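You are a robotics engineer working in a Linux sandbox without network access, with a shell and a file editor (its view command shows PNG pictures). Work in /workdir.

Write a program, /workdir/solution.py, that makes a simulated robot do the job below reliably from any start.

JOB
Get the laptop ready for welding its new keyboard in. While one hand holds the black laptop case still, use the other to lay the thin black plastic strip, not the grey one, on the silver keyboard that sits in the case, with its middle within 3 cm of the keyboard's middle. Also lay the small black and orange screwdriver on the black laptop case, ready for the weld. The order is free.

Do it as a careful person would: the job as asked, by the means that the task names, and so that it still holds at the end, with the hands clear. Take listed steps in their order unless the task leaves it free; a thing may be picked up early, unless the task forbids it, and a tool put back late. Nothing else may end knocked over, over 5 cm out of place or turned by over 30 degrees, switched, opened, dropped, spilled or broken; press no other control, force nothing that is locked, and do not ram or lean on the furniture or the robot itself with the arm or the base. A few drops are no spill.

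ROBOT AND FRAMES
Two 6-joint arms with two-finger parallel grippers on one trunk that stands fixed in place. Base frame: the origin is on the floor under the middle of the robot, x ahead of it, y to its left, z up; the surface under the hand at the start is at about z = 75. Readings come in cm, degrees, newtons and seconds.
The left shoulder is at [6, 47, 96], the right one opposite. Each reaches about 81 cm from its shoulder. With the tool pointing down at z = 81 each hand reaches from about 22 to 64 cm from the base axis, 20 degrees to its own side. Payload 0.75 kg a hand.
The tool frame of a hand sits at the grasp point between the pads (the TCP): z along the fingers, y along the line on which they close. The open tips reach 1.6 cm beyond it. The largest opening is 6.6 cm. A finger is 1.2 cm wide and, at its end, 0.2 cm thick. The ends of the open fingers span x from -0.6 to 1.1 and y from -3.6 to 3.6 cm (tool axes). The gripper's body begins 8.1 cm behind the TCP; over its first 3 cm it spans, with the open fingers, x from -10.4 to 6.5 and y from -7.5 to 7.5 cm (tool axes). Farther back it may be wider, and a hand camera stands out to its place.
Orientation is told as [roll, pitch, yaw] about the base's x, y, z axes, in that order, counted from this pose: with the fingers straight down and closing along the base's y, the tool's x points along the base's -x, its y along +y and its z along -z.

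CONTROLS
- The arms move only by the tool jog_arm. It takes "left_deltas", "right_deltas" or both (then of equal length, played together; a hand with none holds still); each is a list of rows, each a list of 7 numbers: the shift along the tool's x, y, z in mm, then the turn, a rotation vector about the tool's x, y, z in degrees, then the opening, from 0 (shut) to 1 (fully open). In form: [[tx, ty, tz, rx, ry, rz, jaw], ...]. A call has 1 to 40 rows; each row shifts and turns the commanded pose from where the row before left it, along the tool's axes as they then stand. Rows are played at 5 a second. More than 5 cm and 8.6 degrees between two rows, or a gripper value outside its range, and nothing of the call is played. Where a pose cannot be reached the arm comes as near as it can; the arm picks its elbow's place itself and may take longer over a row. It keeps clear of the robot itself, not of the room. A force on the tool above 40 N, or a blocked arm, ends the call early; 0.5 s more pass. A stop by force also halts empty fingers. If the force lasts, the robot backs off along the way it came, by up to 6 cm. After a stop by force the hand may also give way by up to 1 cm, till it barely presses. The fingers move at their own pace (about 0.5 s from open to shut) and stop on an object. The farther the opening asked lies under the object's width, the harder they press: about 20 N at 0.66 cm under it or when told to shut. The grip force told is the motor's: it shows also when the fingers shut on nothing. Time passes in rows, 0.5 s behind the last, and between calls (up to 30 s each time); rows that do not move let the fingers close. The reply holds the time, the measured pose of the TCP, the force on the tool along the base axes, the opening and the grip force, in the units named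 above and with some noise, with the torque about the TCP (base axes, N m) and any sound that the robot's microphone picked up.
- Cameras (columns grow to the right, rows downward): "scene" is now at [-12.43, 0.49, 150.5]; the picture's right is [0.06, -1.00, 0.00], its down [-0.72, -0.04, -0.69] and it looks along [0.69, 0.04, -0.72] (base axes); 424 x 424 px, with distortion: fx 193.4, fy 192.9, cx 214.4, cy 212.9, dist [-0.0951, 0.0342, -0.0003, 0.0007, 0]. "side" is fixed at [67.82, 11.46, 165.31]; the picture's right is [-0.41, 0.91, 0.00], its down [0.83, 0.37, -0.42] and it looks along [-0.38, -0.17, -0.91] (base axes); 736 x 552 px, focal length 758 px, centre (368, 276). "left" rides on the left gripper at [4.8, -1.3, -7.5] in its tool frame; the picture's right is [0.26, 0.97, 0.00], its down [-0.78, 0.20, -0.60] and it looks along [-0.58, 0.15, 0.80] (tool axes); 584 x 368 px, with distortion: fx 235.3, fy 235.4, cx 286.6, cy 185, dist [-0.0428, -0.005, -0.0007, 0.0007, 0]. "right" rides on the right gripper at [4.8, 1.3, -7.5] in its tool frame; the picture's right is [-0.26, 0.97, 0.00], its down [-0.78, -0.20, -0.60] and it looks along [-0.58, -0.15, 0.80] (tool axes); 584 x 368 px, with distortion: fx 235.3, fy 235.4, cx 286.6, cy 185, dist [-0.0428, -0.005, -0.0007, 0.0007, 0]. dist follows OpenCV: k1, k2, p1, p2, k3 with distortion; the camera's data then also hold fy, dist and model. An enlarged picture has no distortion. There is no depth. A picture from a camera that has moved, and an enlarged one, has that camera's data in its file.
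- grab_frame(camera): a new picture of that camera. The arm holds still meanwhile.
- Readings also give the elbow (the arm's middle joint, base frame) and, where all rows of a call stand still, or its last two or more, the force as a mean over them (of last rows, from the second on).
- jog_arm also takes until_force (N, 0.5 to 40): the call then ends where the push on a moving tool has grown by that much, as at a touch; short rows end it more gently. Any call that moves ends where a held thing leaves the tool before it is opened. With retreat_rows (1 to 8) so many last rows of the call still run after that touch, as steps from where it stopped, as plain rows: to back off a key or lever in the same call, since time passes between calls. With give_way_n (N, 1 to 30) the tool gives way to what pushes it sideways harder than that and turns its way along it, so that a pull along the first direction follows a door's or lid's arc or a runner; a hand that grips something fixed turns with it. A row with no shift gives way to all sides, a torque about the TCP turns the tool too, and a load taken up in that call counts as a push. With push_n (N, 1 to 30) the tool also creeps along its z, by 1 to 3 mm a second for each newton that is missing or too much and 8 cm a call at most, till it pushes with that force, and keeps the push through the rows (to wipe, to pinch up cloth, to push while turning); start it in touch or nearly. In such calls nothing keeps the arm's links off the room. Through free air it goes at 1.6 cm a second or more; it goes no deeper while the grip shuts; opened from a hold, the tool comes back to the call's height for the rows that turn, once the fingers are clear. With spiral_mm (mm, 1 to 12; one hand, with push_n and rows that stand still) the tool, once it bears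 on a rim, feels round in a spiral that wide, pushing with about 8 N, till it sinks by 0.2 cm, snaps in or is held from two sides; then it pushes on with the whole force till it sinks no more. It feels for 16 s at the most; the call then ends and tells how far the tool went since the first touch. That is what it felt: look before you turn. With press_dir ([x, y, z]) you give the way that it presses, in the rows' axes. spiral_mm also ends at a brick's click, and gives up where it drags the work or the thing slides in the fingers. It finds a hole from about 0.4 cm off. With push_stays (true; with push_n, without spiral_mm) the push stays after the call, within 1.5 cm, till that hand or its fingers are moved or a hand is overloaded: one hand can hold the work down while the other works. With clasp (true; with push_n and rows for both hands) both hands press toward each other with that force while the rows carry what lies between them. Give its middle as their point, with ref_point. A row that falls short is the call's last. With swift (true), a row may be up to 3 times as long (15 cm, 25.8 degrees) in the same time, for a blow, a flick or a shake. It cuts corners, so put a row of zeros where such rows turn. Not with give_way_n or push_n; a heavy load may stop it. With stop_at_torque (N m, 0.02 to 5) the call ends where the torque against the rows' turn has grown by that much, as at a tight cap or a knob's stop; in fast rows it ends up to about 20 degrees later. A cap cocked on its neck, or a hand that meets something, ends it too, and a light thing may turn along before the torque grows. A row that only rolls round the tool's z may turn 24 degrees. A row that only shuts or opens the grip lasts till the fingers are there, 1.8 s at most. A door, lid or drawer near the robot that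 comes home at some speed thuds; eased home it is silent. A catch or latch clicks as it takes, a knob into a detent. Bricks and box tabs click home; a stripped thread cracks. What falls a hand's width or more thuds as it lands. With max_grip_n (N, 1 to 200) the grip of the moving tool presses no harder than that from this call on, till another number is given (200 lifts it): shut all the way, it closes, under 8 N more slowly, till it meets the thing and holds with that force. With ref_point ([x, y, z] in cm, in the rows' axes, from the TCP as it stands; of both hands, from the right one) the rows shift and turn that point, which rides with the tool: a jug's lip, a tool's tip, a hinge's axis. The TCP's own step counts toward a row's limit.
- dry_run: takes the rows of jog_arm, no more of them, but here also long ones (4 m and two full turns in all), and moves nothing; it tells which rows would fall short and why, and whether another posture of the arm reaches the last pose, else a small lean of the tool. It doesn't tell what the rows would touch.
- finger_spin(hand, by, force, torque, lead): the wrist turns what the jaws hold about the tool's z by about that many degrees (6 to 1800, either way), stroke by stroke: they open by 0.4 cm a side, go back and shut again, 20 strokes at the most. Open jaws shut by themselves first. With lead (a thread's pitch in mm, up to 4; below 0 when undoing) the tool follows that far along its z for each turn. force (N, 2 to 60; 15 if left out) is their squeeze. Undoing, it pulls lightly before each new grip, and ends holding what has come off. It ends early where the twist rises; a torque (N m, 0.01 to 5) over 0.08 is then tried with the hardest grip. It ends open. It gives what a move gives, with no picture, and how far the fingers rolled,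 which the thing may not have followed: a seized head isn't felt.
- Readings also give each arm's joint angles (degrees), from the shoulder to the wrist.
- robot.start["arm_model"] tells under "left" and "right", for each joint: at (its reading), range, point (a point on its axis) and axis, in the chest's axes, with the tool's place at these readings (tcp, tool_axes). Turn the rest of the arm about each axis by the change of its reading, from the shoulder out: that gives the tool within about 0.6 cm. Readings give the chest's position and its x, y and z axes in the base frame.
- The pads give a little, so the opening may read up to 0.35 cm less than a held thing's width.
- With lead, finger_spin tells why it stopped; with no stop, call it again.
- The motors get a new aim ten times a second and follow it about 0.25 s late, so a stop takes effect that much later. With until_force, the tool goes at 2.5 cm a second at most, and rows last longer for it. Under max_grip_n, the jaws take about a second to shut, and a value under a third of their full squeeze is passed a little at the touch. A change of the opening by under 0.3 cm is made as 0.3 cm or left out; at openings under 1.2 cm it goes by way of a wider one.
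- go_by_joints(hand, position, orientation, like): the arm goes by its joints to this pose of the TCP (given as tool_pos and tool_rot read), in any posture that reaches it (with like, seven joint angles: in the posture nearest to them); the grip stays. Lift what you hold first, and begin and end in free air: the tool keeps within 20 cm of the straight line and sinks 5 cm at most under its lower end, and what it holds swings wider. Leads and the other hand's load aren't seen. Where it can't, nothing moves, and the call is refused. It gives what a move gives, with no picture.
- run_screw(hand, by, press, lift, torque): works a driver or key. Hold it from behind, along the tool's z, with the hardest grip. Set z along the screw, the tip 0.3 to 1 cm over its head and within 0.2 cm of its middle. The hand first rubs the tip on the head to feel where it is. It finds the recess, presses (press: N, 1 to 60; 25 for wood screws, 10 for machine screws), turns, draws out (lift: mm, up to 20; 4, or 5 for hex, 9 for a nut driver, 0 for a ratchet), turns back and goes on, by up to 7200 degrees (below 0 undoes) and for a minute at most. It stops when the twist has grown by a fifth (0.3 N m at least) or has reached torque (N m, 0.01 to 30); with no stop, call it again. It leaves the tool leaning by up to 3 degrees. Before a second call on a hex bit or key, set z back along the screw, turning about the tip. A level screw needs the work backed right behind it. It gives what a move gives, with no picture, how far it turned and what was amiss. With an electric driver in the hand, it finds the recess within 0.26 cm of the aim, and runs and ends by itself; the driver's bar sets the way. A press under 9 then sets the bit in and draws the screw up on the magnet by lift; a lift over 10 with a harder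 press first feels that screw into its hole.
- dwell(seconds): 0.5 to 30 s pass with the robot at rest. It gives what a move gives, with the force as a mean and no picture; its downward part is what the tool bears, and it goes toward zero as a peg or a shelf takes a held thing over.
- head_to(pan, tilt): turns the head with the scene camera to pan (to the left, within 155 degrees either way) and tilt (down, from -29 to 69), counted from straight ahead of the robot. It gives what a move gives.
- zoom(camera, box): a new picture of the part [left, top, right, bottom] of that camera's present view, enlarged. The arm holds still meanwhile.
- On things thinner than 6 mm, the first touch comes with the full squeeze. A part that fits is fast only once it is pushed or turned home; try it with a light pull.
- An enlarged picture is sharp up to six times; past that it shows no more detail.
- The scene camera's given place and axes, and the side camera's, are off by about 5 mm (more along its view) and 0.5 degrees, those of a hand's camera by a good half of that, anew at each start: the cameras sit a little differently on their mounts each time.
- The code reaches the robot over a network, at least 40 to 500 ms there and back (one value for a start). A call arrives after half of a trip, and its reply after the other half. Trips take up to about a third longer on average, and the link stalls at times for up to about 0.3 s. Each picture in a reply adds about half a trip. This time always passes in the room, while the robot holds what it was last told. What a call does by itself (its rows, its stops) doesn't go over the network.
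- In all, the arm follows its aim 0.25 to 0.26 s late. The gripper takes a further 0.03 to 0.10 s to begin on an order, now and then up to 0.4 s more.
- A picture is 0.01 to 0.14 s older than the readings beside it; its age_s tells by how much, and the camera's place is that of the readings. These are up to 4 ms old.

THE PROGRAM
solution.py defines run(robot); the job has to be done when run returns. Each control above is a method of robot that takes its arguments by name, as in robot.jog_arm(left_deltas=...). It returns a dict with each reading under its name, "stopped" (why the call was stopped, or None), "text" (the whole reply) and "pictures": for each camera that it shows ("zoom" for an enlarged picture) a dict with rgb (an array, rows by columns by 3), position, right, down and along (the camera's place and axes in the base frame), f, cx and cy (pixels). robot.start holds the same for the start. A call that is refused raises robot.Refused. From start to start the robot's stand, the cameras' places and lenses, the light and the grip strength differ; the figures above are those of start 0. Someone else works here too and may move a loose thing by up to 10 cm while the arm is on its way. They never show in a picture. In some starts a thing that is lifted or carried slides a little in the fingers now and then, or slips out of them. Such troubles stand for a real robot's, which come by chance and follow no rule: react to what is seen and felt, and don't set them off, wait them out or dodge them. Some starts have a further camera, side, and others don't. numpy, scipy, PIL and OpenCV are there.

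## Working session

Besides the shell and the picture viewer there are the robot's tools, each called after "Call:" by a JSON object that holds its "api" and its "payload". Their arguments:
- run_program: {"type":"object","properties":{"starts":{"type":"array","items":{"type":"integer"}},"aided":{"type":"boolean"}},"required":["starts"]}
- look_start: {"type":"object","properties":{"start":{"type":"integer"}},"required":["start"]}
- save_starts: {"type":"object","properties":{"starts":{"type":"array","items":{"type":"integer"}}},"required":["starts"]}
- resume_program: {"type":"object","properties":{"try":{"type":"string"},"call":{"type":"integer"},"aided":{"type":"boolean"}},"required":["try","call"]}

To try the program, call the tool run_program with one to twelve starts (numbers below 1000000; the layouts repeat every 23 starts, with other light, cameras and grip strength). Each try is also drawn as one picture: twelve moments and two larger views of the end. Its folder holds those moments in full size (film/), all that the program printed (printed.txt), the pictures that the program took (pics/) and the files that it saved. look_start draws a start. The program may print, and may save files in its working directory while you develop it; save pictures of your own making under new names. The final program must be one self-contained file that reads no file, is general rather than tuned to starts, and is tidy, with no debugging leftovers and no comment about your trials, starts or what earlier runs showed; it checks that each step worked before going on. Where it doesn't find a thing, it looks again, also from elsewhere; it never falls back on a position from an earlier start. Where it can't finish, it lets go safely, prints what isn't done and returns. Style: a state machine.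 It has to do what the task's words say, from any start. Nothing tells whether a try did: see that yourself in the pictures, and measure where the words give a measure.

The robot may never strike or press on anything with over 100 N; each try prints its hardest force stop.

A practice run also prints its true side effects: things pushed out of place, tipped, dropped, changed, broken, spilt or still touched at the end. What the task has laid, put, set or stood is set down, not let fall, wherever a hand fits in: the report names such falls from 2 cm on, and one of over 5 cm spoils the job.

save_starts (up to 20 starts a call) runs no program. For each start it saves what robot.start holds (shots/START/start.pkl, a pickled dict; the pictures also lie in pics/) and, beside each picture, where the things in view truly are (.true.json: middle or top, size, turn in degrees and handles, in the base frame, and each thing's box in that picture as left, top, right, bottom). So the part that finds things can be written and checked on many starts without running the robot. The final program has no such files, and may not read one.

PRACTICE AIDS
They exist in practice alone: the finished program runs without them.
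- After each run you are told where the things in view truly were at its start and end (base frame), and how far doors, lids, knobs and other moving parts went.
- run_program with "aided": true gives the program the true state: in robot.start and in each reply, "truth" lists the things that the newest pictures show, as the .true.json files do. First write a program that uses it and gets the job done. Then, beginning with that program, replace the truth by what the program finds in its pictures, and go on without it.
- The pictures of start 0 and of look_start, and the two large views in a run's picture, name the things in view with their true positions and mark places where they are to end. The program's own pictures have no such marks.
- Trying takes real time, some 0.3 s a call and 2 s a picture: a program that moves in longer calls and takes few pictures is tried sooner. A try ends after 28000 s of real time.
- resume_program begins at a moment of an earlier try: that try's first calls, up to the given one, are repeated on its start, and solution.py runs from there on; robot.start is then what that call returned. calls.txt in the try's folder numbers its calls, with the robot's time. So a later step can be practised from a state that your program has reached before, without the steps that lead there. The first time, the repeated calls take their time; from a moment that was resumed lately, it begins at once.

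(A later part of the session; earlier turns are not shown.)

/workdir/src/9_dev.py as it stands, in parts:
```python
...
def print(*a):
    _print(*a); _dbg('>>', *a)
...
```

View /workdir/hand150.png

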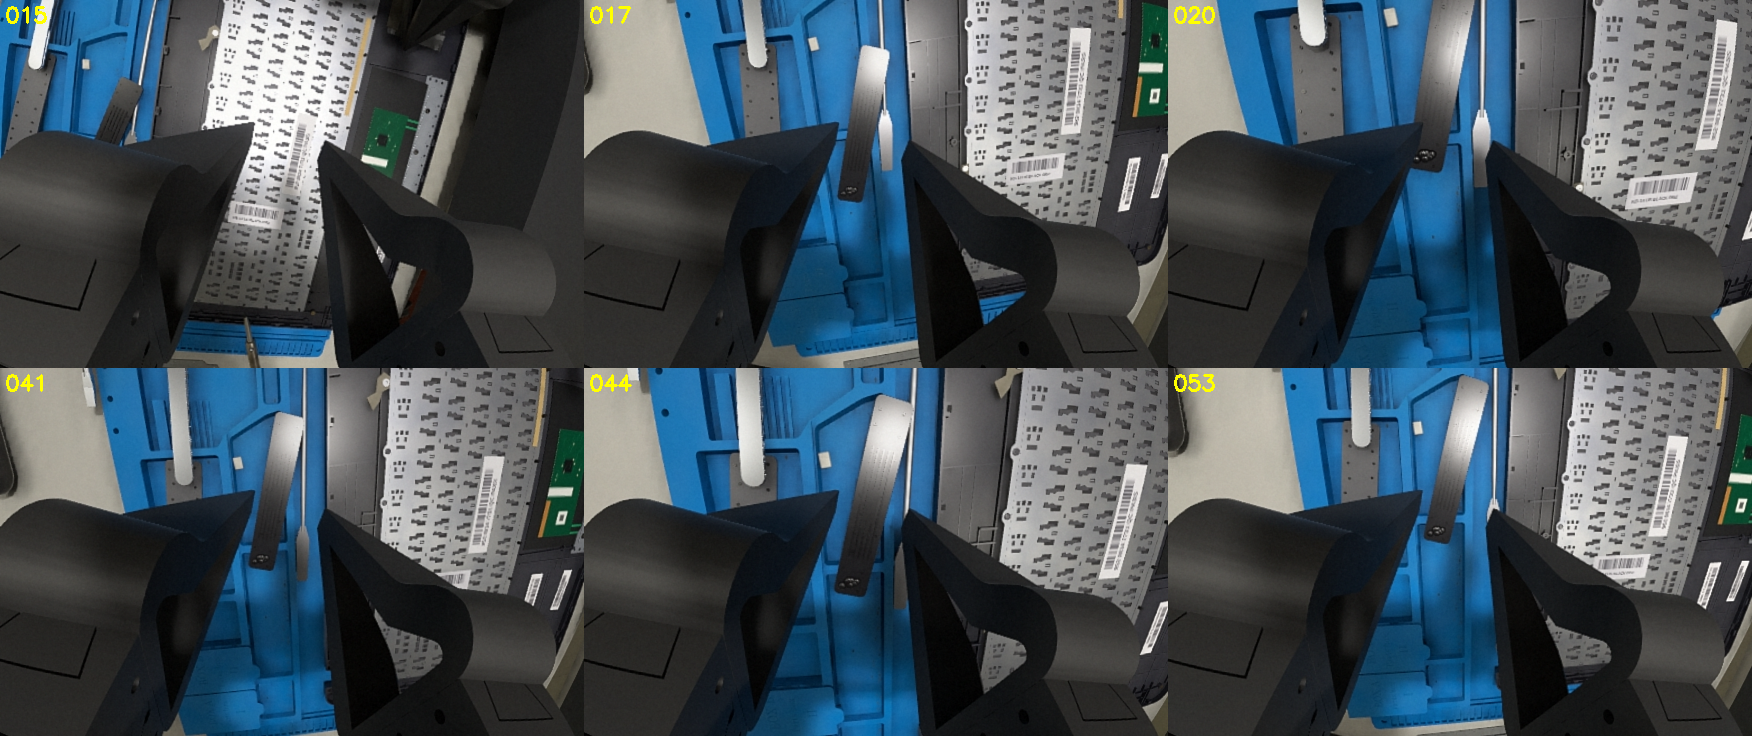

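Call:
{"api": "run_program", "payload": {"starts": [2001,3517,7042,15873,24680,51234,98765,135791,246802,500003,777001,909090], "aided": false}}

```text
start 2001: the program ran to its end; ended at 121 s after 54 calls; force stops 0; side effects: none; picture: runs/030_start2001/film.png
truly, at the start (base frame, cm): black plastic strip middle [52.2, 6.8, 75.7], turned -106.0 degrees; laptop top case middle [37.1, 4.0, 75.6], turned -90.0 degrees; new laptop keyboard middle [40.2, 4.3, 75.6], turned -90.0 degrees; small screwdriver middle [61.1, -9.5, 76.7], turned 84.0 degrees; keyboard flat lead middle [36.7, -10.4, 77.8], turned to -0.1 degrees (shut -25.0, open 150.0); keyboard flat lead end middle [42.0, -8.6, 78.3], turned to -0.0 degrees (shut -25.0, open 150.0); green soldering iron middle [36.1, 30.0, 76.3], turned -72.0 degrees; pliers middle [34.9, -22.2, 75.8], turned -178.0 degrees; steel bracket middle [48.5, 29.2, 75.1], turned -90.0 degrees; silicone repair mat middle [45.7, 3.3, 75.4], turned -90.0 degrees; first parts box lid middle [58.0, 21.1, 75.9], turned to -0.0 degrees (shut 0.0, open 186.0); second parts box lid middle [58.0, 16.6, 75.9], turned to -0.0 degrees (shut 0.0, open 186.0); steel pry tool middle [50.4, 0.6, 75.4], turned -92.0 degrees; tweezers arm middle [57.0, -4.6, 76.1], turned to -0.0 degrees (shut 0.0, open 3.0); steel tweezers middle [57.0, -5.1, 75.6], turned -94.0 degrees; grey plastic strip middle [58.2, 5.8, 75.6], turned -97.0 degrees
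truly, at the end (base frame, cm): black plastic strip middle [39.9, 4.3, 75.9], turned -90.0 degrees; laptop top case middle [37.1, 4.1, 75.6], turned -90.0 degrees; new laptop keyboard middle [40.2, 4.4, 75.6], turned -90.0 degrees; small screwdriver middle [30.2, 8.3, 76.5], turned 98.0 degrees; green soldering iron middle [36.1, 30.0, 76.3], turned -72.0 degrees; pliers middle [34.9, -22.2, 75.8], turned -178.0 degrees; steel bracket middle [48.5, 29.2, 75.1], turned -90.0 degrees; tip thermometer middle [46.0, -48.0, 76.6], turned -90.0 degrees; keyboard flat lead middle [36.9, -10.3, 77.6], turned to -3.1 degrees (shut -25.0, open 150.0); old laptop keyboard middle [51.0, -33.1, 75.3], turned 2.0 degrees; big flat screwdriver middle [31.7, -61.4, 76.2], turned -90.0 degrees; small wooden brush middle [56.0, -33.0, 75.9], turned -165.0 degrees; keyboard flat lead end middle [42.2, -8.5, 77.9], turned to -0.8 degrees (shut -25.0, open 150.0); first parts box lid middle [58.1, 21.1, 75.9], turned to -0.0 degrees (shut 0.0, open 186.0); sponge middle [60.0, -46.0, 76.6]; second parts box lid middle [58.1, 16.6, 75.9], turned to -0.0 degrees (shut 0.0, open 186.0)
truly, parts that move: keyboard flat lead turns from -25 (shut) to 150 (open) degrees: -0.1 at the start, -3.1 to -0.1 on the way, -3.1 at the end; keyboard flat lead end turns from -25 (shut) to 150 (open) degrees: -0 at the start, -0.8 to -0 on the way, -0.8 at the end; first parts box lid turns from 0 (shut) to 186 (open) degrees: -0 at the start, -0 to -0 on the way, -0 at the end; second parts box lid turns from 0 (shut) to 186 (open) degrees: -0 at the start, -0 to -0 on the way, -0 at the end; tweezers arm turns from 0 (shut) to 3 (open) degrees: -0 at the start, -0 to -0 on the way, -0 at the end; thermometer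 switch turns from -12 (shut) to 12 (open) degrees: -12 at the start, -12 to -12 on the way, -12 at the end; third parts box lid turns from 0 (shut) to 186 (open) degrees: 185.6 at the start, 185.6 to 185.8 on the way, 185.8 at the end
The left hand goes for the black strip.
The right hand goes for the screwdriver.
Done: the strip lies on the keyboard and the screwdriver on the case.

start 3517: the program ran to its end; ended at 216 s after 101 calls; force stops 0; side effects: none; picture: runs/030_start3517/film.png
truly, at the start (base frame, cm): black plastic strip middle [47.2, 6.8, 75.7], turned -106.0 degrees; laptop top case middle [32.1, 4.0, 75.6], turned -90.0 degrees; new laptop keyboard middle [35.2, 4.3, 75.6], turned -90.0 degrees; small screwdriver middle [56.1, -9.5, 76.7], turned 84.0 degrees; keyboard flat lead middle [31.7, -10.4, 77.8], turned to -0.1 degrees (shut -25.0, open 150.0); keyboard flat lead end middle [37.0, -8.6, 78.3], turned to -0.0 degrees (shut -25.0, open 150.0); pliers middle [29.9, -22.2, 75.8], turned -178.0 degrees; green soldering iron middle [31.1, 30.0, 76.3], turned -72.0 degrees; steel bracket middle [43.5, 29.2, 75.1], turned -90.0 degrees; steel pry tool middle [45.4, 0.6, 75.4], turned -92.0 degrees; tweezers arm middle [52.0, -4.6, 76.1], turned to -0.0 degrees (shut 0.0, open 3.0); silicone repair mat middle [40.7, 3.3, 75.4], turned -90.0 degrees; first parts box lid middle [53.0, 21.1, 75.9], turned to -0.0 degrees (shut 0.0, open 186.0); steel tweezers middle [52.0, -5.1, 75.6], turned -94.0 degrees; second parts box lid middle [53.0, 16.6, 75.9], turned to -0.0 degrees (shut 0.0, open 186.0); old laptop keyboard middle [46.0, -33.1, 75.3], turned 2.0 degrees
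truly, at the end (base frame, cm): black plastic strip middle [35.1, 4.7, 75.9], turned -89.0 degrees; laptop top case middle [32.2, 4.2, 75.6], turned -90.0 degrees; new laptop keyboard middle [35.3, 4.5, 75.6], turned -90.0 degrees; small screwdriver middle [24.6, 9.3, 76.4], turned 94.0 degrees; green soldering iron middle [31.1, 30.0, 76.3], turned -72.0 degrees; pliers middle [29.9, -22.2, 75.8], turned -178.0 degrees; steel bracket middle [43.5, 29.2, 75.1], turned -90.0 degrees; old laptop keyboard middle [46.0, -33.1, 75.3], turned 2.0 degrees; tip thermometer middle [41.0, -48.0, 76.6], turned -90.0 degrees; keyboard flat lead middle [32.0, -10.1, 77.5], turned to -5.0 degrees (shut -25.0, open 150.0); small wooden brush middle [51.0, -33.0, 75.9], turned -165.0 degrees; big flat screwdriver middle [26.7, -61.4, 76.2], turned -90.0 degrees; keyboard flat lead end middle [37.3, -8.3, 77.6], turned to -1.3 degrees (shut -25.0, open 150.0); first parts box lid middle [53.1, 21.2, 75.9], turned to -0.0 degrees (shut 0.0, open 186.0); sponge middle [55.0, -46.0, 76.6]; second parts box lid middle [53.1, 16.7, 75.9], turned to -0.0 degrees (shut 0.0, open 186.0)
truly, parts that move: keyboard flat lead turns from -25 (shut) to 150 (open) degrees: -0.1 at the start, -5 to -0.1 on the way, -5 at the end; keyboard flat lead end turns from -25 (shut) to 150 (open) degrees: -0 at the start, -1.3 to -0 on the way, -1.3 at the end; tweezers arm turns from 0 (shut) to 3 (open) degrees: -0 at the start, -0 to -0 on the way, -0 at the end; first parts box lid turns from 0 (shut) to 186 (open) degrees: -0 at the start, -0 to -0 on the way, -0 at the end; second parts box lid turns from 0 (shut) to 186 (open) degrees: -0 at the start, -0 to -0 on the way, -0 at the end; thermometer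 switch turns from -12 (shut) to 12 (open) degrees: -12 at the start, -12 to -12 on the way, -12 at the end; third parts box lid turns from 0 (shut) to 186 (open) degrees: 185.8 at the start, 185.8 to 185.8 on the way, 185.8 at the end
The left hand goes for the black strip.
SET_DOWN: jog_arm was stopped: stopped in row 4 (left hand): the held thing left the tool; the commanded pose is now the measured one
The left hand goes for the black strip.
The right hand goes for the screwdriver.
CARRY: jog_arm was stopped: stopped in row 11 (right hand): the held thing left the tool; the commanded pose is now the measured one
The right hand goes for the screwdriver.
Done: the strip lies on the keyboard and the screwdriver on the case.

start 7042: the program ran to its end; ended at 122 s after 55 calls; force stops 0; side effects: none; picture: runs/030_start7042/film.png
truly, at the start (base frame, cm): black plastic strip middle [47.2, 11.9, 75.7], turned -106.0 degrees; laptop top case middle [32.1, 9.0, 75.6], turned -90.0 degrees; new laptop keyboard middle [35.2, 9.3, 75.6], turned -90.0 degrees; small screwdriver middle [56.1, -4.5, 76.7], turned 84.0 degrees; keyboard flat lead end middle [37.0, -3.5, 78.3], turned to -0.0 degrees (shut -25.0, open 150.0); keyboard flat lead middle [31.7, -5.3, 77.8], turned to -0.1 degrees (shut -25.0, open 150.0); green soldering iron middle [31.1, 35.0, 76.3], turned -72.0 degrees; pliers middle [29.9, -17.2, 75.8], turned -178.0 degrees; silicone repair mat middle [40.7, 8.3, 75.4], turned -90.0 degrees; steel bracket middle [43.5, 34.2, 75.1], turned -90.0 degrees; second parts box lid middle [53.0, 21.6, 75.9], turned to -0.0 degrees (shut 0.0, open 186.0); first parts box lid middle [53.0, 26.1, 75.9], turned to -0.0 degrees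 (shut 0.0, open 186.0); steel pry tool middle [45.4, 5.6, 75.4], turned -92.0 degrees; grey plastic strip middle [53.2, 10.9, 75.6], turned -97.0 degrees; tweezers arm middle [52.0, 0.4, 76.1], turned to -0.0 degrees (shut 0.0, open 3.0); steel tweezers middle [52.0, -0.1, 75.6], turned -94.0 degrees
truly, at the end (base frame, cm): black plastic strip middle [35.5, 8.7, 75.9], turned -90.0 degrees; laptop top case middle [32.1, 9.1, 75.6], turned -90.0 degrees; new laptop keyboard middle [35.2, 9.4, 75.6], turned -90.0 degrees; small screwdriver middle [24.7, 13.9, 76.4], turned 91.0 degrees; green soldering iron middle [31.1, 35.0, 76.3], turned -72.0 degrees; tip thermometer middle [41.0, -43.0, 76.6], turned -90.0 degrees; steel bracket middle [43.5, 34.2, 75.1], turned -90.0 degrees; pliers middle [29.9, -17.2, 75.8], turned -178.0 degrees; old laptop keyboard middle [46.0, -28.1, 75.3], turned 2.0 degrees; big flat screwdriver middle [26.7, -56.4, 76.2], turned -90.0 degrees; small wooden brush middle [51.0, -28.0, 75.9], turned -165.0 degrees; first parts box lid middle [53.1, 26.1, 75.9], turned to -0.0 degrees (shut 0.0, open 186.0); keyboard flat lead middle [31.9, -5.3, 77.6], turned to -3.1 degrees (shut -25.0, open 150.0); sponge middle [55.0, -41.0, 76.6]; second parts box lid middle [53.1, 21.6, 75.9], turned to -0.0 degrees (shut 0.0, open 186.0); silicone repair mat middle [40.8, 8.3, 75.4], turned -90.0 degrees
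truly, parts that move: keyboard flat lead end turns from -25 (shut) to 150 (open) degrees: -0 at the start, -0.8 to -0 on the way, -0.8 at the end; keyboard flat lead turns from -25 (shut) to 150 (open) degrees: -0.1 at the start, -3.1 to -0.1 on the way, -3.1 at the end; second parts box lid turns from 0 (shut) to 186 (open) degrees: -0 at the start, -0 to -0 on the way, -0 at the end; first parts box lid turns from 0 (shut) to 186 (open) degrees: -0 at the start, -0 to -0 on the way, -0 at the end; tweezers arm turns from 0 (shut) to 3 (open) degrees: -0 at the start, -0 to -0 on the way, -0 at the end; thermometer switch turns from -12 (shut) to 12 (open) degrees: -12 at the start, -12 to -12 on the way, -12 at the end; third parts box lid turns from 0 (shut) to 186 (open) degrees: 185.8 at the start, 185.8 to 185.8 on the way, 185.8 at the end
The left hand goes for the black strip.
The right hand goes for the screwdriver.
Done: the strip lies on the keyboard and the screwdriver on the case.

start 15873: the program ran to its end; ended at 116 s after 53 calls; force stops 0; side effects: none; picture: runs/030_start15873/film.png
truly, at the start (base frame, cm): black plastic strip middle [52.2, 6.8, 75.7], turned -106.0 degrees; laptop top case middle [37.1, 4.0, 75.6], turned -90.0 degrees; new laptop keyboard middle [40.2, 4.3, 75.6], turned -90.0 degrees; small screwdriver middle [61.1, -9.5, 76.7], turned 84.0 degrees; keyboard flat lead middle [36.7, -10.4, 77.8], turned to -0.1 degrees (shut -25.0, open 150.0); keyboard flat lead end middle [42.0, -8.6, 78.3], turned to -0.0 degrees (shut -25.0, open 150.0); pliers middle [34.9, -22.2, 75.8], turned -178.0 degrees; green soldering iron middle [36.1, 30.0, 76.3], turned -72.0 degrees; steel pry tool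 middle [50.4, 0.6, 75.4], turned -92.0 degrees; silicone repair mat middle [45.7, 3.3, 75.4], turned -90.0 degrees; tweezers arm middle [57.0, -4.6, 76.1], turned to -0.0 degrees (shut 0.0, open 3.0); steel tweezers middle [57.0, -5.1, 75.6], turned -94.0 degrees; steel bracket middle [48.5, 29.2, 75.1], turned -90.0 degrees; old laptop keyboard middle [51.0, -33.1, 75.3], turned 2.0 degrees; second parts box lid middle [58.0, 16.6, 75.9], turned to -0.0 degrees (shut 0.0, open 186.0); first parts box lid middle [58.0, 21.1, 75.9], turned to -0.0 degrees (shut 0.0, open 186.0)
truly, at the end (base frame, cm): black plastic strip middle [40.0, 4.5, 75.9], turned -90.0 degrees; laptop top case middle [37.1, 4.1, 75.6], turned -90.0 degrees; new laptop keyboard middle [40.2, 4.4, 75.6], turned -90.0 degrees; small screwdriver middle [29.9, 8.7, 76.5], turned 89.0 degrees; green soldering iron middle [36.1, 30.0, 76.3], turned -72.0 degrees; pliers middle [34.9, -22.2, 75.8], turned -178.0 degrees; steel bracket middle [48.5, 29.2, 75.1], turned -90.0 degrees; tip thermometer middle [46.0, -48.0, 76.6], turned -90.0 degrees; keyboard flat lead middle [36.9, -10.3, 77.6], turned to -2.9 degrees (shut -25.0, open 150.0); old laptop keyboard middle [51.0, -33.1, 75.3], turned 2.0 degrees; big flat screwdriver middle [31.7, -61.4, 76.2], turned -90.0 degrees; keyboard flat lead end middle [42.1, -8.5, 77.9], turned to -0.8 degrees (shut -25.0, open 150.0); small wooden brush middle [56.0, -33.0, 75.9], turned -165.0 degrees; first parts box lid middle [58.1, 21.1, 75.9], turned to -0.0 degrees (shut 0.0, open 186.0); sponge middle [60.0, -46.0, 76.6]; second parts box lid middle [58.1, 16.6, 75.9], turned to -0.0 degrees (shut 0.0, open 186.0)
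truly, parts that move: keyboard flat lead turns from -25 (shut) to 150 (open) degrees: -0.1 at the start, -2.9 to -0.1 on the way, -2.9 at the end; keyboard flat lead end turns from -25 (shut) to 150 (open) degrees: -0 at the start, -0.8 to -0 on the way, -0.8 at the end; tweezers arm turns from 0 (shut) to 3 (open) degrees: -0 at the start, -0 to -0 on the way, -0 at the end; second parts box lid turns from 0 (shut) to 186 (open) degrees: -0 at the start, -0 to -0 on the way, -0 at the end; first parts box lid turns from 0 (shut) to 186 (open) degrees: -0 at the start, -0 to -0 on the way, -0 at the end; thermometer switch turns from -12 (shut) to 12 (open) degrees: -12 at the start, -12 to -12 on the way, -12 at the end; third parts box lid turns from 0 (shut) to 186 (open) degrees: 185.6 at the start, 185.6 to 185.8 on the way, 185.8 at the end
The left hand goes for the black strip.
The right hand goes for the screwdriver.
Done: the strip lies on the keyboard and the screwdriver on the case.

start 24680: the program ran to its end; ended at 139 s after 56 calls; force stops 0; side effects: none; picture: runs/030_start24680/film.png
truly, at the start (base frame, cm): black plastic strip middle [47.2, 11.8, 75.7], turned -106.0 degrees; laptop top case middle [32.1, 9.0, 75.6], turned -90.0 degrees; new laptop keyboard middle [35.2, 9.3, 75.6], turned -90.0 degrees; small screwdriver middle [56.1, -4.5, 76.7], turned 84.0 degrees; keyboard flat lead middle [31.7, -5.4, 77.8], turned to -0.1 degrees (shut -25.0, open 150.0); keyboard flat lead end middle [37.0, -3.6, 78.3], turned to -0.0 degrees (shut -25.0, open 150.0); pliers middle [29.9, -17.2, 75.8], turned -178.0 degrees; green soldering iron middle [31.1, 35.0, 76.3], turned -72.0 degrees; steel pry tool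 middle [45.4, 5.6, 75.4], turned -92.0 degrees; steel bracket middle [43.5, 34.2, 75.1], turned -90.0 degrees; silicone repair mat middle [40.7, 8.3, 75.4], turned -90.0 degrees; first parts box lid middle [53.0, 26.1, 75.9], turned to -0.0 degrees (shut 0.0, open 186.0); second parts box lid middle [53.0, 21.6, 75.9], turned to -0.0 degrees (shut 0.0, open 186.0); tweezers arm middle [52.0, 0.4, 76.1], turned to -0.0 degrees (shut 0.0, open 3.0); steel tweezers middle [52.0, -0.1, 75.6], turned -94.0 degrees; grey plastic strip middle [53.2, 10.8, 75.6], turned -97.0 degrees
truly, at the end (base frame, cm): black plastic strip middle [34.6, 9.3, 75.9], turned -90.0 degrees; laptop top case middle [32.1, 9.1, 75.6], turned -90.0 degrees; new laptop keyboard middle [35.2, 9.4, 75.6], turned -90.0 degrees; small screwdriver middle [24.3, 13.6, 76.5], turned 95.0 degrees; green soldering iron middle [31.1, 35.0, 76.3], turned -72.0 degrees; tip thermometer middle [41.0, -43.0, 76.6], turned -90.0 degrees; pliers middle [29.9, -17.2, 75.8], turned -178.0 degrees; steel bracket middle [43.5, 34.2, 75.1], turned -90.0 degrees; old laptop keyboard middle [46.0, -28.1, 75.3], turned 2.0 degrees; big flat screwdriver middle [26.7, -56.4, 76.2], turned -90.0 degrees; small wooden brush middle [51.0, -28.0, 75.9], turned -165.0 degrees; first parts box lid middle [53.1, 26.2, 75.9], turned to -0.0 degrees (shut 0.0, open 186.0); keyboard flat lead middle [31.9, -5.2, 77.6], turned to -3.6 degrees (shut -25.0, open 150.0); sponge middle [55.0, -41.0, 76.6]; second parts box lid middle [53.1, 21.6, 75.9], turned to -0.0 degrees (shut 0.0, open 186.0); silicone repair mat middle [40.8, 8.3, 75.4], turned -90.0 degrees
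truly, parts that move: keyboard flat lead turns from -25 (shut) to 150 (open) degrees: -0.1 at the start, -3.6 to -0.1 on the way, -3.6 at the end; keyboard flat lead end turns from -25 (shut) to 150 (open) degrees: -0 at the start, -0.9 to -0 on the way, -0.9 at the end; first parts box lid turns from 0 (shut) to 186 (open) degrees: -0 at the start, -0 to -0 on the way, -0 at the end; second parts box lid turns from 0 (shut) to 186 (open) degrees: -0 at the start, -0 to -0 on the way, -0 at the end; tweezers arm turns from 0 (shut) to 3 (open) degrees: -0 at the start, -0 to -0 on the way, -0 at the end; thermometer switch turns from -12 (shut) to 12 (open) degrees: -12 at the start, -12 to -12 on the way, -12 at the end; third parts box lid turns from 0 (shut) to 186 (open) degrees: 185.8 at the start, 185.8 to 185.8 on the way, 185.8 at the end
The left hand goes for the black strip.
The right hand goes for the screwdriver.
Done: the strip lies on the keyboard and the screwdriver on the case.

start 51234: the program ran to its end; ended at 131 s after 55 calls; force stops 0; side effects: none; picture: runs/030_start51234/film.png
truly, at the start (base frame, cm): black plastic strip middle [47.2, 6.9, 75.7], turned -106.0 degrees; laptop top case middle [32.1, 4.0, 75.6], turned -90.0 degrees; new laptop keyboard middle [35.2, 4.3, 75.6], turned -90.0 degrees; small screwdriver middle [56.1, -9.5, 76.7], turned 84.0 degrees; keyboard flat lead end middle [37.0, -8.5, 78.3], turned to -0.0 degrees (shut -25.0, open 150.0); keyboard flat lead middle [31.7, -10.3, 77.8], turned to -0.1 degrees (shut -25.0, open 150.0); silicone repair mat middle [40.7, 3.3, 75.4], turned -90.0 degrees; second parts box lid middle [53.0, 16.6, 75.9], turned to -0.0 degrees (shut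 0.0, open 186.0); first parts box lid middle [53.0, 21.1, 75.9], turned to -0.0 degrees (shut 0.0, open 186.0); green soldering iron middle [31.1, 30.0, 76.3], turned -72.0 degrees; steel bracket middle [43.5, 29.2, 75.1], turned -90.0 degrees; steel pry tool middle [45.4, 0.6, 75.4], turned -92.0 degrees; grey plastic strip middle [53.2, 5.9, 75.6], turned -97.0 degrees; pliers middle [29.9, -22.2, 75.8], turned -178.0 degrees; third parts box lid middle [60.0, 12.5, 75.5], turned to 185.6 degrees (shut 0.0, open 186.0); tweezers arm middle [52.0, -4.6, 76.1], turned to -0.0 degrees (shut 0.0, open 3.0)
truly, at the end (base frame, cm): black plastic strip middle [35.0, 4.1, 75.9], turned -90.0 degrees; laptop top case middle [32.1, 4.1, 75.6], turned -90.0 degrees; new laptop keyboard middle [35.2, 4.4, 75.6], turned -90.0 degrees; small screwdriver middle [24.9, 9.9, 76.4], turned 90.0 degrees; green soldering iron middle [31.1, 30.0, 76.3], turned -72.0 degrees; pliers middle [29.9, -22.2, 75.8], turned -178.0 degrees; steel bracket middle [43.5, 29.2, 75.1], turned -90.0 degrees; old laptop keyboard middle [46.0, -33.1, 75.3], turned 2.0 degrees; tip thermometer middle [41.0, -48.0, 76.6], turned -90.0 degrees; keyboard flat lead middle [31.9, -10.3, 77.6], turned to -3.2 degrees (shut -25.0, open 150.0); small wooden brush middle [51.0, -33.0, 75.9], turned -165.0 degrees; big flat screwdriver middle [26.7, -61.4, 76.2], turned -90.0 degrees; keyboard flat lead end middle [37.1, -8.5, 77.9], turned to -0.8 degrees (shut -25.0, open 150.0); first parts box lid middle [53.1, 21.1, 75.9], turned to -0.0 degrees (shut 0.0, open 186.0); sponge middle [55.0, -46.0, 76.6]; second parts box lid middle [53.1, 16.6, 75.9], turned to -0.0 degrees (shut 0.0, open 186.0)
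truly, parts that move: keyboard flat lead end turns from -25 (shut) to 150 (open) degrees: -0 at the start, -0.8 to -0 on the way, -0.8 at the end; keyboard flat lead turns from -25 (shut) to 150 (open) degrees: -0.1 at the start, -3.2 to -0.1 on the way, -3.2 at the end; second parts box lid turns from 0 (shut) to 186 (open) degrees: -0 at the start, -0 to -0 on the way, -0 at the end; first parts box lid turns from 0 (shut) to 186 (open) degrees: -0 at the start, -0 to -0 on the way, -0 at the end; third parts box lid turns from 0 (shut) to 186 (open) degrees: 185.6 at the start, 185.6 to 185.8 on the way, 185.8 at the end; tweezers arm turns from 0 (shut) to 3 (open) degrees: -0 at the start, -0 to -0 on the way, -0 at the end; thermometer switch turns from -12 (shut) to 12 (open) degrees: -12 at the start, -12 to -12 on the way, -12 at the end
The left hand goes for the black strip.
The right hand goes for the screwdriver.
Done: the strip lies on the keyboard and the screwdriver on the case.

start 98765: the program ran to its end; ended at 137 s after 57 calls; force stops 0; side effects: none; picture: runs/030_start98765/film.png
truly, at the start (base frame, cm): black plastic strip middle [52.2, 6.8, 75.7], turned -106.0 degrees; laptop top case middle [37.1, 4.0, 75.6], turned -90.0 degrees; new laptop keyboard middle [40.2, 4.3, 75.6], turned -90.0 degrees; small screwdriver middle [61.1, -9.5, 76.7], turned 84.0 degrees; keyboard flat lead middle [36.7, -10.4, 77.8], turned to -0.1 degrees (shut -25.0, open 150.0); green soldering iron middle [36.1, 30.0, 76.3], turned -72.0 degrees; silicone repair mat middle [45.7, 3.3, 75.4], turned -90.0 degrees; keyboard flat lead end middle [42.0, -8.6, 78.3], turned to -0.0 degrees (shut -25.0, open 150.0); pliers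 middle [34.9, -22.2, 75.8], turned -178.0 degrees; steel pry tool middle [50.4, 0.6, 75.4], turned -92.0 degrees; steel bracket middle [48.5, 29.2, 75.1], turned -90.0 degrees; second parts box lid middle [58.0, 16.6, 75.9], turned to -0.0 degrees (shut 0.0, open 186.0); first parts box lid middle [58.0, 21.1, 75.9], turned to -0.0 degrees (shut 0.0, open 186.0); grey plastic strip middle [58.2, 5.8, 75.6], turned -97.0 degrees; tweezers arm middle [57.0, -4.6, 76.1], turned to -0.0 degrees (shut 0.0, open 3.0); steel tweezers middle [57.0, -5.1, 75.6], turned -94.0 degrees
truly, at the end (base frame, cm): black plastic strip middle [40.0, 4.5, 75.9], turned -90.0 degrees; laptop top case middle [37.2, 4.1, 75.6], turned -90.0 degrees; new laptop keyboard middle [40.3, 4.4, 75.6], turned -90.0 degrees; small screwdriver middle [29.5, 8.3, 76.5], turned 89.0 degrees; green soldering iron middle [36.1, 30.0, 76.3], turned -72.0 degrees; pliers middle [34.9, -22.2, 75.8], turned -178.0 degrees; steel bracket middle [48.5, 29.2, 75.1], turned -90.0 degrees; tip thermometer middle [46.0, -48.0, 76.6], turned -90.0 degrees; keyboard flat lead middle [37.0, -10.3, 77.6], turned to -3.4 degrees (shut -25.0, open 150.0); old laptop keyboard middle [51.0, -33.1, 75.3], turned 2.0 degrees; big flat screwdriver middle [31.7, -61.4, 76.2], turned -90.0 degrees; small wooden brush middle [56.0, -33.0, 75.9], turned -165.0 degrees; keyboard flat lead end middle [42.2, -8.5, 77.8], turned to -0.9 degrees (shut -25.0, open 150.0); first parts box lid middle [58.1, 21.2, 75.9], turned to -0.0 degrees (shut 0.0, open 186.0); sponge middle [60.0, -46.0, 76.6]; second parts box lid middle [58.1, 16.6, 75.9], turned to -0.0 degrees (shut 0.0, open 186.0)
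truly, parts that move: keyboard flat lead turns from -25 (shut) to 150 (open) degrees: -0.1 at the start, -3.4 to -0.1 on the way, -3.4 at the end; keyboard flat lead end turns from -25 (shut) to 150 (open) degrees: -0 at the start, -0.9 to -0 on the way, -0.9 at the end; second parts box lid turns from 0 (shut) to 186 (open) degrees: -0 at the start, -0 to -0 on the way, -0 at the end; first parts box lid turns from 0 (shut) to 186 (open) degrees: -0 at the start, -0 to -0 on the way, -0 at the end; tweezers arm turns from 0 (shut) to 3 (open) degrees: -0 at the start, -0 to -0 on the way, -0 at the end; thermometer switch turns from -12 (shut) to 12 (open) degrees: -12 at the start, -12 to -12 on the way, -12 at the end; third parts box lid turns from 0 (shut) to 186 (open) degrees: 185.6 at the start, 185.6 to 185.8 on the way, 185.8 at the end
The left hand goes for the black strip.
The right hand goes for the screwdriver.
Done: the strip lies on the keyboard and the screwdriver on the case.

start 135791: the program ran to its end; ended at 123 s after 52 calls; force stops 0; side effects: none; picture: runs/030_start135791/film.png
truly, at the start (base frame, cm): black plastic strip middle [47.2, 6.8, 75.7], turned -106.0 degrees; laptop top case middle [32.1, 4.0, 75.6], turned -90.0 degrees; new laptop keyboard middle [35.2, 4.3, 75.6], turned -90.0 degrees; small screwdriver middle [56.1, -9.5, 76.7], turned 84.0 degrees; keyboard flat lead end middle [37.0, -8.6, 78.3], turned to -0.0 degrees (shut -25.0, open 150.0); keyboard flat lead middle [31.7, -10.4, 77.8], turned to -0.1 degrees (shut -25.0, open 150.0); pliers middle [29.9, -22.2, 75.8], turned -178.0 degrees; silicone repair mat middle [40.7, 3.3, 75.4], turned -90.0 degrees; green soldering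 iron middle [31.1, 30.0, 76.3], turned -72.0 degrees; second parts box lid middle [53.0, 16.6, 75.9], turned to -0.0 degrees (shut 0.0, open 186.0); steel bracket middle [43.5, 29.2, 75.1], turned -90.0 degrees; first parts box lid middle [53.0, 21.1, 75.9], turned to -0.0 degrees (shut 0.0, open 186.0); tweezers arm middle [52.0, -4.6, 76.1], turned to -0.0 degrees (shut 0.0, open 3.0); steel pry tool middle [45.4, 0.6, 75.4], turned -92.0 degrees; steel tweezers middle [52.0, -5.1, 75.6], turned -94.0 degrees; grey plastic strip middle [53.2, 5.8, 75.6], turned -97.0 degrees
truly, at the end (base frame, cm): black plastic strip middle [34.8, 5.5, 75.9], turned -90.0 degrees; laptop top case middle [32.2, 4.2, 75.6], turned -90.0 degrees; new laptop keyboard middle [35.3, 4.5, 75.6], turned -90.0 degrees; small screwdriver middle [24.9, 9.3, 76.4], turned 90.0 degrees; green soldering iron middle [31.1, 30.0, 76.3], turned -72.0 degrees; pliers middle [29.9, -22.2, 75.8], turned -178.0 degrees; thermometer switch middle [36.2, -50.3, 78.1], turned to -12.0 degrees (shut -12.0, open 12.0); steel bracket middle [43.5, 29.2, 75.1], turned -90.0 degrees; old laptop keyboard middle [46.0, -33.1, 75.3], turned 2.0 degrees; tip thermometer middle [41.0, -48.0, 76.6], turned -90.0 degrees; keyboard flat lead middle [31.9, -10.2, 77.6], turned to -3.2 degrees (shut -25.0, open 150.0); small wooden brush middle [51.0, -33.0, 75.9], turned -165.0 degrees; keyboard flat lead end middle [37.2, -8.4, 77.8], turned to -0.8 degrees (shut -25.0, open 150.0); big flat screwdriver middle [26.7, -61.4, 76.2], turned -90.0 degrees; first parts box lid middle [53.1, 21.2, 75.9], turned to -0.0 degrees (shut 0.0, open 186.0); sponge middle [55.0, -46.0, 76.6]
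truly, parts that move: keyboard flat lead end turns from -25 (shut) to 150 (open) degrees: -0 at the start, -0.8 to -0 on the way, -0.8 at the end; keyboard flat lead turns from -25 (shut) to 150 (open) degrees: -0.1 at the start, -3.2 to -0.1 on the way, -3.2 at the end; second parts box lid turns from 0 (shut) to 186 (open) degrees: -0 at the start, -0 to -0 on the way, -0 at the end; first parts box lid turns from 0 (shut) to 186 (open) degrees: -0 at the start, -0 to -0 on the way, -0 at the end; tweezers arm turns from 0 (shut) to 3 (open) degrees: -0 at the start, -0 to -0 on the way, -0 at the end; thermometer switch turns from -12 (shut) to 12 (open) degrees: -12 at the start, -12 to -12 on the way, -12 at the end; third parts box lid turns from 0 (shut) to 186 (open) degrees: 185.8 at the start, 185.8 to 185.8 on the way, 185.8 at the end
The left hand goes for the black strip.
The right hand goes for the screwdriver.
Done: the strip lies on the keyboard and the screwdriver on the case.

start 246802: the program ran to its end; ended at 143 s after 55 calls; force stops 0; side effects: none; picture: runs/030_start246802/film.png
truly, at the start (base frame, cm): black plastic strip middle [47.2, 11.8, 75.7], turned -106.0 degrees; laptop top case middle [32.1, 9.0, 75.6], turned -90.0 degrees; new laptop keyboard middle [35.2, 9.3, 75.6], turned -90.0 degrees; small screwdriver middle [56.1, -4.5, 76.7], turned 84.0 degrees; keyboard flat lead end middle [37.0, -3.6, 78.3], turned to -0.0 degrees (shut -25.0, open 150.0); keyboard flat lead middle [31.7, -5.4, 77.8], turned to -0.1 degrees (shut -25.0, open 150.0); pliers middle [29.9, -17.2, 75.8], turned -178.0 degrees; steel bracket middle [43.5, 34.2, 75.1], turned -90.0 degrees; first parts box lid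 middle [53.0, 26.1, 75.9], turned to -0.0 degrees (shut 0.0, open 186.0); green soldering iron middle [31.1, 35.0, 76.3], turned -72.0 degrees; second parts box lid middle [53.0, 21.6, 75.9], turned to -0.0 degrees (shut 0.0, open 186.0); steel pry tool middle [45.4, 5.6, 75.4], turned -92.0 degrees; tweezers arm middle [52.0, 0.4, 76.1], turned to -0.0 degrees (shut 0.0, open 3.0); soldering iron stand middle [58.0, 36.1, 79.7], turned -117.0 degrees; silicone repair mat middle [40.7, 8.3, 75.4], turned -90.0 degrees; steel tweezers middle [52.0, -0.1, 75.6], turned -94.0 degrees
truly, at the end (base frame, cm): black plastic strip middle [34.7, 9.6, 75.9], turned -90.0 degrees; laptop top case middle [32.1, 9.1, 75.6], turned -90.0 degrees; new laptop keyboard middle [35.2, 9.4, 75.6], turned -90.0 degrees; small screwdriver middle [24.6, 13.9, 76.5], turned 91.0 degrees; green soldering iron middle [31.1, 35.0, 76.3], turned -72.0 degrees; thermometer switch middle [36.2, -45.3, 78.1], turned to -12.0 degrees (shut -12.0, open 12.0); tip thermometer middle [41.0, -43.0, 76.6], turned -90.0 degrees; steel bracket middle [43.5, 34.2, 75.1], turned -90.0 degrees; pliers middle [29.9, -17.2, 75.8], turned -178.0 degrees; old laptop keyboard middle [46.0, -28.1, 75.3], turned 2.0 degrees; big flat screwdriver middle [26.7, -56.4, 76.2], turned -90.0 degrees; small wooden brush middle [51.0, -28.0, 75.9], turned -165.0 degrees; first parts box lid middle [53.1, 26.1, 75.9], turned to -0.0 degrees (shut 0.0, open 186.0); keyboard flat lead middle [31.9, -5.2, 77.6], turned to -3.6 degrees (shut -25.0, open 150.0); sponge middle [55.0, -41.0, 76.6]; second parts box lid middle [53.1, 21.6, 75.9], turned to -0.0 degrees (shut 0.0, open 186.0)
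truly, parts that move: keyboard flat lead end turns from -25 (shut) to 150 (open) degrees: -0 at the start, -0.9 to -0 on the way, -0.9 at the end; keyboard flat lead turns from -25 (shut) to 150 (open) degrees: -0.1 at the start, -3.6 to -0.1 on the way, -3.6 at the end; first parts box lid turns from 0 (shut) to 186 (open) degrees: -0 at the start, -0 to -0 on the way, -0 at the end; second parts box lid turns from 0 (shut) to 186 (open) degrees: -0 at the start, -0 to -0 on the way, -0 at the end; tweezers arm turns from 0 (shut) to 3 (open) degrees: -0 at the start, -0 to -0 on the way, -0 at the end; thermometer switch turns from -12 (shut) to 12 (open) degrees: -12 at the start, -12 to -12 on the way, -12 at the end; third parts box lid turns from 0 (shut) to 186 (open) degrees: 185.8 at the start, 185.8 to 185.8 on the way, 185.8 at the end
The left hand goes for the black strip.
The right hand goes for the screwdriver.
Done: the strip lies on the keyboard and the screwdriver on the case.

start 500003: the program ran to its end; ended at 118 s after 50 calls; force stops 0; side effects: none; picture: runs/030_start500003/film.png
truly, at the start (base frame, cm): black plastic strip middle [52.2, 6.9, 75.7], turned -106.0 degrees; laptop top case middle [37.1, 4.0, 75.6], turned -90.0 degrees; new laptop keyboard middle [40.2, 4.3, 75.6], turned -90.0 degrees; small screwdriver middle [61.1, -9.5, 76.7], turned 84.0 degrees; keyboard flat lead middle [36.7, -10.3, 77.8], turned to -0.1 degrees (shut -25.0, open 150.0); keyboard flat lead end middle [42.0, -8.5, 78.3], turned to -0.0 degrees (shut -25.0, open 150.0); pliers middle [34.9, -22.2, 75.8], turned -178.0 degrees; green soldering iron middle [36.1, 30.0, 76.3], turned -72.0 degrees; silicone repair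 mat middle [45.7, 3.3, 75.4], turned -90.0 degrees; steel pry tool middle [50.4, 0.6, 75.4], turned -92.0 degrees; steel bracket middle [48.5, 29.2, 75.1], turned -90.0 degrees; second parts box lid middle [58.0, 16.6, 75.9], turned to -0.0 degrees (shut 0.0, open 186.0); tweezers arm middle [57.0, -4.6, 76.1], turned to -0.0 degrees (shut 0.0, open 3.0); first parts box lid middle [58.0, 21.1, 75.9], turned to -0.0 degrees (shut 0.0, open 186.0); steel tweezers middle [57.0, -5.1, 75.6], turned -94.0 degrees; grey plastic strip middle [58.2, 5.9, 75.6], turned -97.0 degrees
truly, at the end (base frame, cm): black plastic strip middle [39.9, 4.7, 75.9], turned -91.0 degrees; laptop top case middle [37.2, 4.2, 75.6], turned -90.0 degrees; new laptop keyboard middle [40.3, 4.5, 75.6], turned -90.0 degrees; small screwdriver middle [30.8, 8.5, 76.5], turned 88.0 degrees; green soldering iron middle [36.1, 30.0, 76.3], turned -72.0 degrees; pliers middle [34.9, -22.2, 75.8], turned -178.0 degrees; steel bracket middle [48.5, 29.2, 75.1], turned -90.0 degrees; tip thermometer middle [46.0, -48.0, 76.6], turned -90.0 degrees; keyboard flat lead middle [36.9, -10.2, 77.6], turned to -3.3 degrees (shut -25.0, open 150.0); old laptop keyboard middle [51.0, -33.1, 75.3], turned 2.0 degrees; big flat screwdriver middle [31.7, -61.4, 76.2], turned -90.0 degrees; keyboard flat lead end middle [42.2, -8.4, 77.8], turned to -0.8 degrees (shut -25.0, open 150.0); small wooden brush middle [56.0, -33.0, 75.9], turned -165.0 degrees; first parts box lid middle [58.1, 21.2, 75.9], turned to -0.0 degrees (shut 0.0, open 186.0); sponge middle [60.0, -46.0, 76.6]; second parts box lid middle [58.1, 16.7, 75.9], turned to -0.0 degrees (shut 0.0, open 186.0)
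truly, parts that move: keyboard flat lead turns from -25 (shut) to 150 (open) degrees: -0.1 at the start, -3.3 to -0.1 on the way, -3.3 at the end; keyboard flat lead end turns from -25 (shut) to 150 (open) degrees: -0 at the start, -0.8 to -0 on the way, -0.8 at the end; second parts box lid turns from 0 (shut) to 186 (open) degrees: -0 at the start, -0 to -0 on the way, -0 at the end; tweezers arm turns from 0 (shut) to 3 (open) degrees: -0 at the start, -0 to -0 on the way, -0 at the end; first parts box lid turns from 0 (shut) to 186 (open) degrees: -0 at the start, -0 to -0 on the way, -0 at the end; thermometer switch turns from -12 (shut) to 12 (open) degrees: -12 at the start, -12 to -12 on the way, -12 at the end; third parts box lid turns from 0 (shut) to 186 (open) degrees: 185.6 at the start, 185.6 to 185.8 on the way, 185.8 at the end
The left hand goes for the black strip.
The right hand goes for the screwdriver.
Done: the strip lies on the keyboard and the screwdriver on the case.

start 777001: the program ran to its end; ended at 163 s after 77 calls; force stops 0; side effects: none; picture: runs/030_start777001/film.png
truly, at the start (base frame, cm): black plastic strip middle [47.2, 6.9, 75.7], turned -106.0 degrees; laptop top case middle [32.1, 4.0, 75.6], turned -90.0 degrees; new laptop keyboard middle [35.2, 4.3, 75.6], turned -90.0 degrees; small screwdriver middle [56.1, -9.5, 76.7], turned 84.0 degrees; keyboard flat lead end middle [37.0, -8.5, 78.3], turned to -0.0 degrees (shut -25.0, open 150.0); keyboard flat lead middle [31.7, -10.3, 77.8], turned to -0.1 degrees (shut -25.0, open 150.0); pliers middle [29.9, -22.2, 75.8], turned -178.0 degrees; tweezers arm middle [52.0, -4.6, 76.1], turned to -0.0 degrees (shut 0.0, open 3.0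); steel pry tool middle [45.4, 0.6, 75.4], turned -92.0 degrees; steel tweezers middle [52.0, -5.1, 75.6], turned -94.0 degrees; green soldering iron middle [31.1, 30.0, 76.3], turned -72.0 degrees; silicone repair mat middle [40.7, 3.3, 75.4], turned -90.0 degrees; steel bracket middle [43.5, 29.2, 75.1], turned -90.0 degrees; old laptop keyboard middle [46.0, -33.1, 75.3], turned 2.0 degrees; first parts box lid middle [53.0, 21.1, 75.9], turned to -0.0 degrees (shut 0.0, open 186.0); small wooden brush middle [51.0, -33.0, 75.9], turned -165.0 degrees
truly, at the end (base frame, cm): black plastic strip middle [34.8, 5.2, 75.9], turned -89.0 degrees; laptop top case middle [32.1, 4.1, 75.6], turned -90.0 degrees; new laptop keyboard middle [35.2, 4.4, 75.6], turned -90.0 degrees; small screwdriver middle [25.0, 8.8, 76.5], turned 96.0 degrees; green soldering iron middle [31.1, 30.0, 76.3], turned -72.0 degrees; pliers middle [29.9, -22.2, 75.8], turned -178.0 degrees; thermometer switch middle [36.2, -50.3, 78.1], turned to -12.0 degrees (shut -12.0, open 12.0); steel bracket middle [43.5, 29.2, 75.1], turned -90.0 degrees; old laptop keyboard middle [46.0, -33.1, 75.3], turned 2.0 degrees; tip thermometer middle [41.0, -48.0, 76.6], turned -90.0 degrees; keyboard flat lead middle [31.9, -10.2, 77.6], turned to -3.7 degrees (shut -25.0, open 150.0); small wooden brush middle [51.0, -33.0, 75.9], turned -165.0 degrees; keyboard flat lead end middle [37.2, -8.4, 77.8], turned to -0.9 degrees (shut -25.0, open 150.0); big flat screwdriver middle [26.7, -61.4, 76.2], turned -90.0 degrees; first parts box lid middle [53.1, 21.2, 75.9], turned to -0.0 degrees (shut 0.0, open 186.0); sponge middle [55.0, -46.0, 76.6]
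truly, parts that move: keyboard flat lead end turns from -25 (shut) to 150 (open) degrees: -0 at the start, -0.9 to -0 on the way, -0.9 at the end; keyboard flat lead turns from -25 (shut) to 150 (open) degrees: -0.1 at the start, -3.7 to -0.1 on the way, -3.7 at the end; tweezers arm turns from 0 (shut) to 3 (open) degrees: -0 at the start, -0 to 2.6 on the way, -0 at the end; first parts box lid turns from 0 (shut) to 186 (open) degrees: -0 at the start, -0 to -0 on the way, -0 at the end; thermometer switch turns from -12 (shut) to 12 (open) degrees: -12 at the start, -12 to -12 on the way, -12 at the end; second parts box lid turns from 0 (shut) to 186 (open) degrees: -0 at the start, -0 to -0 on the way, -0 at the end; third parts box lid turns from 0 (shut) to 186 (open) degrees: 185.8 at the start, 185.8 to 185.8 on the way, 185.8 at the end
The left hand goes for the black strip.
The right hand goes for the screwdriver.
CARRY: jog_arm was stopped: stopped in row 7 (right hand): the held thing left the tool; the commanded pose is now the measured one
The right hand goes for the screwdriver.
Done: the strip lies on the keyboard and the screwdriver on the case.

start 909090: the program ran to its end; ended at 125 s after 58 calls; force stops 0; side effects: none; picture: runs/030_start909090/film.png
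truly, at the start (base frame, cm): black plastic strip middle [47.2, 6.8, 75.7], turned -106.0 degrees; laptop top case middle [32.1, 4.0, 75.6], turned -90.0 degrees; new laptop keyboard middle [35.2, 4.3, 75.6], turned -90.0 degrees; small screwdriver middle [56.1, -9.5, 76.7], turned 84.0 degrees; keyboard flat lead middle [31.7, -10.4, 77.8], turned to -0.1 degrees (shut -25.0, open 150.0); keyboard flat lead end middle [37.0, -8.6, 78.3], turned to -0.0 degrees (shut -25.0, open 150.0); green soldering iron middle [31.1, 30.0, 76.3], turned -72.0 degrees; steel bracket middle [43.5, 29.2, 75.1], turned -90.0 degrees; second parts box lid middle [53.0, 16.6, 75.9], turned to -0.0 degrees (shut 0.0, open 186.0); first parts box lid middle [53.0, 21.1, 75.9], turned to -0.0 degrees (shut 0.0, open 186.0); silicone repair mat middle [40.7, 3.3, 75.4], turned -90.0 degrees; pliers middle [29.9, -22.2, 75.8], turned -178.0 degrees; steel pry tool middle [45.4, 0.6, 75.4], turned -92.0 degrees; grey plastic strip middle [53.2, 5.8, 75.6], turned -97.0 degrees; third parts box lid middle [60.0, 12.5, 75.5], turned to 185.6 degrees (shut 0.0, open 186.0); soldering iron stand middle [58.0, 31.1, 79.7], turned -117.0 degrees
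truly, at the end (base frame, cm): black plastic strip middle [35.0, 4.3, 75.9], turned -90.0 degrees; laptop top case middle [32.1, 4.1, 75.6], turned -90.0 degrees; new laptop keyboard middle [35.2, 4.4, 75.6], turned -90.0 degrees; small screwdriver middle [25.2, 9.6, 76.4], turned 93.0 degrees; green soldering iron middle [31.1, 30.0, 76.3], turned -72.0 degrees; pliers middle [29.9, -22.2, 75.8], turned -178.0 degrees; thermometer switch middle [36.2, -50.3, 78.1], turned to -12.0 degrees (shut -12.0, open 12.0); steel bracket middle [43.5, 29.2, 75.1], turned -90.0 degrees; old laptop keyboard middle [46.0, -33.1, 75.3], turned 2.0 degrees; tip thermometer middle [41.0, -48.0, 76.6], turned -90.0 degrees; keyboard flat lead middle [31.9, -10.3, 77.6], turned to -3.0 degrees (shut -25.0, open 150.0); small wooden brush middle [51.0, -33.0, 75.9], turned -165.0 degrees; big flat screwdriver middle [26.7, -61.4, 76.2], turned -90.0 degrees; keyboard flat lead end middle [37.1, -8.5, 77.9], turned to -0.8 degrees (shut -25.0, open 150.0); first parts box lid middle [53.1, 21.1, 75.9], turned to -0.0 degrees (shut 0.0, open 186.0); sponge middle [55.0, -46.0, 76.6]
truly, parts that move: keyboard flat lead turns from -25 (shut) to 150 (open) degrees: -0.1 at the start, -3 to -0.1 on the way, -3 at the end; keyboard flat lead end turns from -25 (shut) to 150 (open) degrees: -0 at the start, -0.8 to -0 on the way, -0.8 at the end; second parts box lid turns from 0 (shut) to 186 (open) degrees: -0 at the start, -0 to -0 on the way, -0 at the end; first parts box lid turns from 0 (shut) to 186 (open) degrees: -0 at the start, -0 to -0 on the way, -0 at the end; third parts box lid turns from 0 (shut) to 186 (open) degrees: 185.6 at the start, 185.6 to 185.8 on the way, 185.8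 at the end; tweezers arm turns from 0 (shut) to 3 (open) degrees: -0 at the start, -0 to -0 on the way, -0 at the end; thermometer switch turns from -12 (shut) to 12 (open) degrees: -12 at the start, -12 to -12 on the way, -12 at the end
The left hand goes for the black strip.
The right hand goes for the screwdriver.
Done: the strip lies on the keyboard and the screwdriver on the case.
```

```bash
cd /workdir && python - <<'E'
import glob,cv2,numpy as np,math
def tile(p,t,s=(400,400)):
    im=cv2.resize(cv2.imread(p),s,interpolation=cv2.INTER_AREA); cv2.putText(im,t,(5,22),0,0.7,(0,255,255),2); return im
S=[2001,3517,7042,15873,24680,51234,98765,135791,246802,500003,777001,909090]
ends=[tile(sorted(glob.glob(f'runs/030_start{s}/pics/*_zoom.png'))[-1],f'{s} end') for s in S]
cv2.imwrite('ends030.png',np.vstack([np.hstack(ends[i:i+4]) for i in (0,4,8)]))
rows=[]
for s in (3517,777001):
    z=sorted(glob.glob(f'runs/030_start{s}/pics/*_zoom.png'))
    rows.append(np.hstack([tile(p,f'{s} {p.split("/")[-1][:3]}',(560,560)) for p in z[-3:]]))
cv2.imwrite('trouble030.png',np.vstack(rows))
R=[((39.9,4.3),(40.2,4.4)),((35.1,4.7),(35.3,4.5)),((35.5,8.7),(35.2,9.4)),((40,4.5),(40.2,4.4)),((34.6,9.3),(35.2,9.4)),((35,4.1),(35.2,4.4)),((40,4.5),(40.3,4.4)),((34.8,5.5),(35.3,4.5)),((34.7,9.6),(35.2,9.4)),((39.9,4.7),(40.3,4.5)),((34.8,5.2),(35.2,4.4)),((35,4.3),(35.2,4.4))]
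print([round(math.dist(*r),2) for r in R])
E
cmp solution.py runs/030_start777001/solution.py && echo "tested file = solution.py"
```

```text
[0.32, 0.28, 0.76, 0.22, 0.61, 0.36, 0.32, 1.12, 0.54, 0.45, 0.89, 0.22]
tested file = solution.py
```

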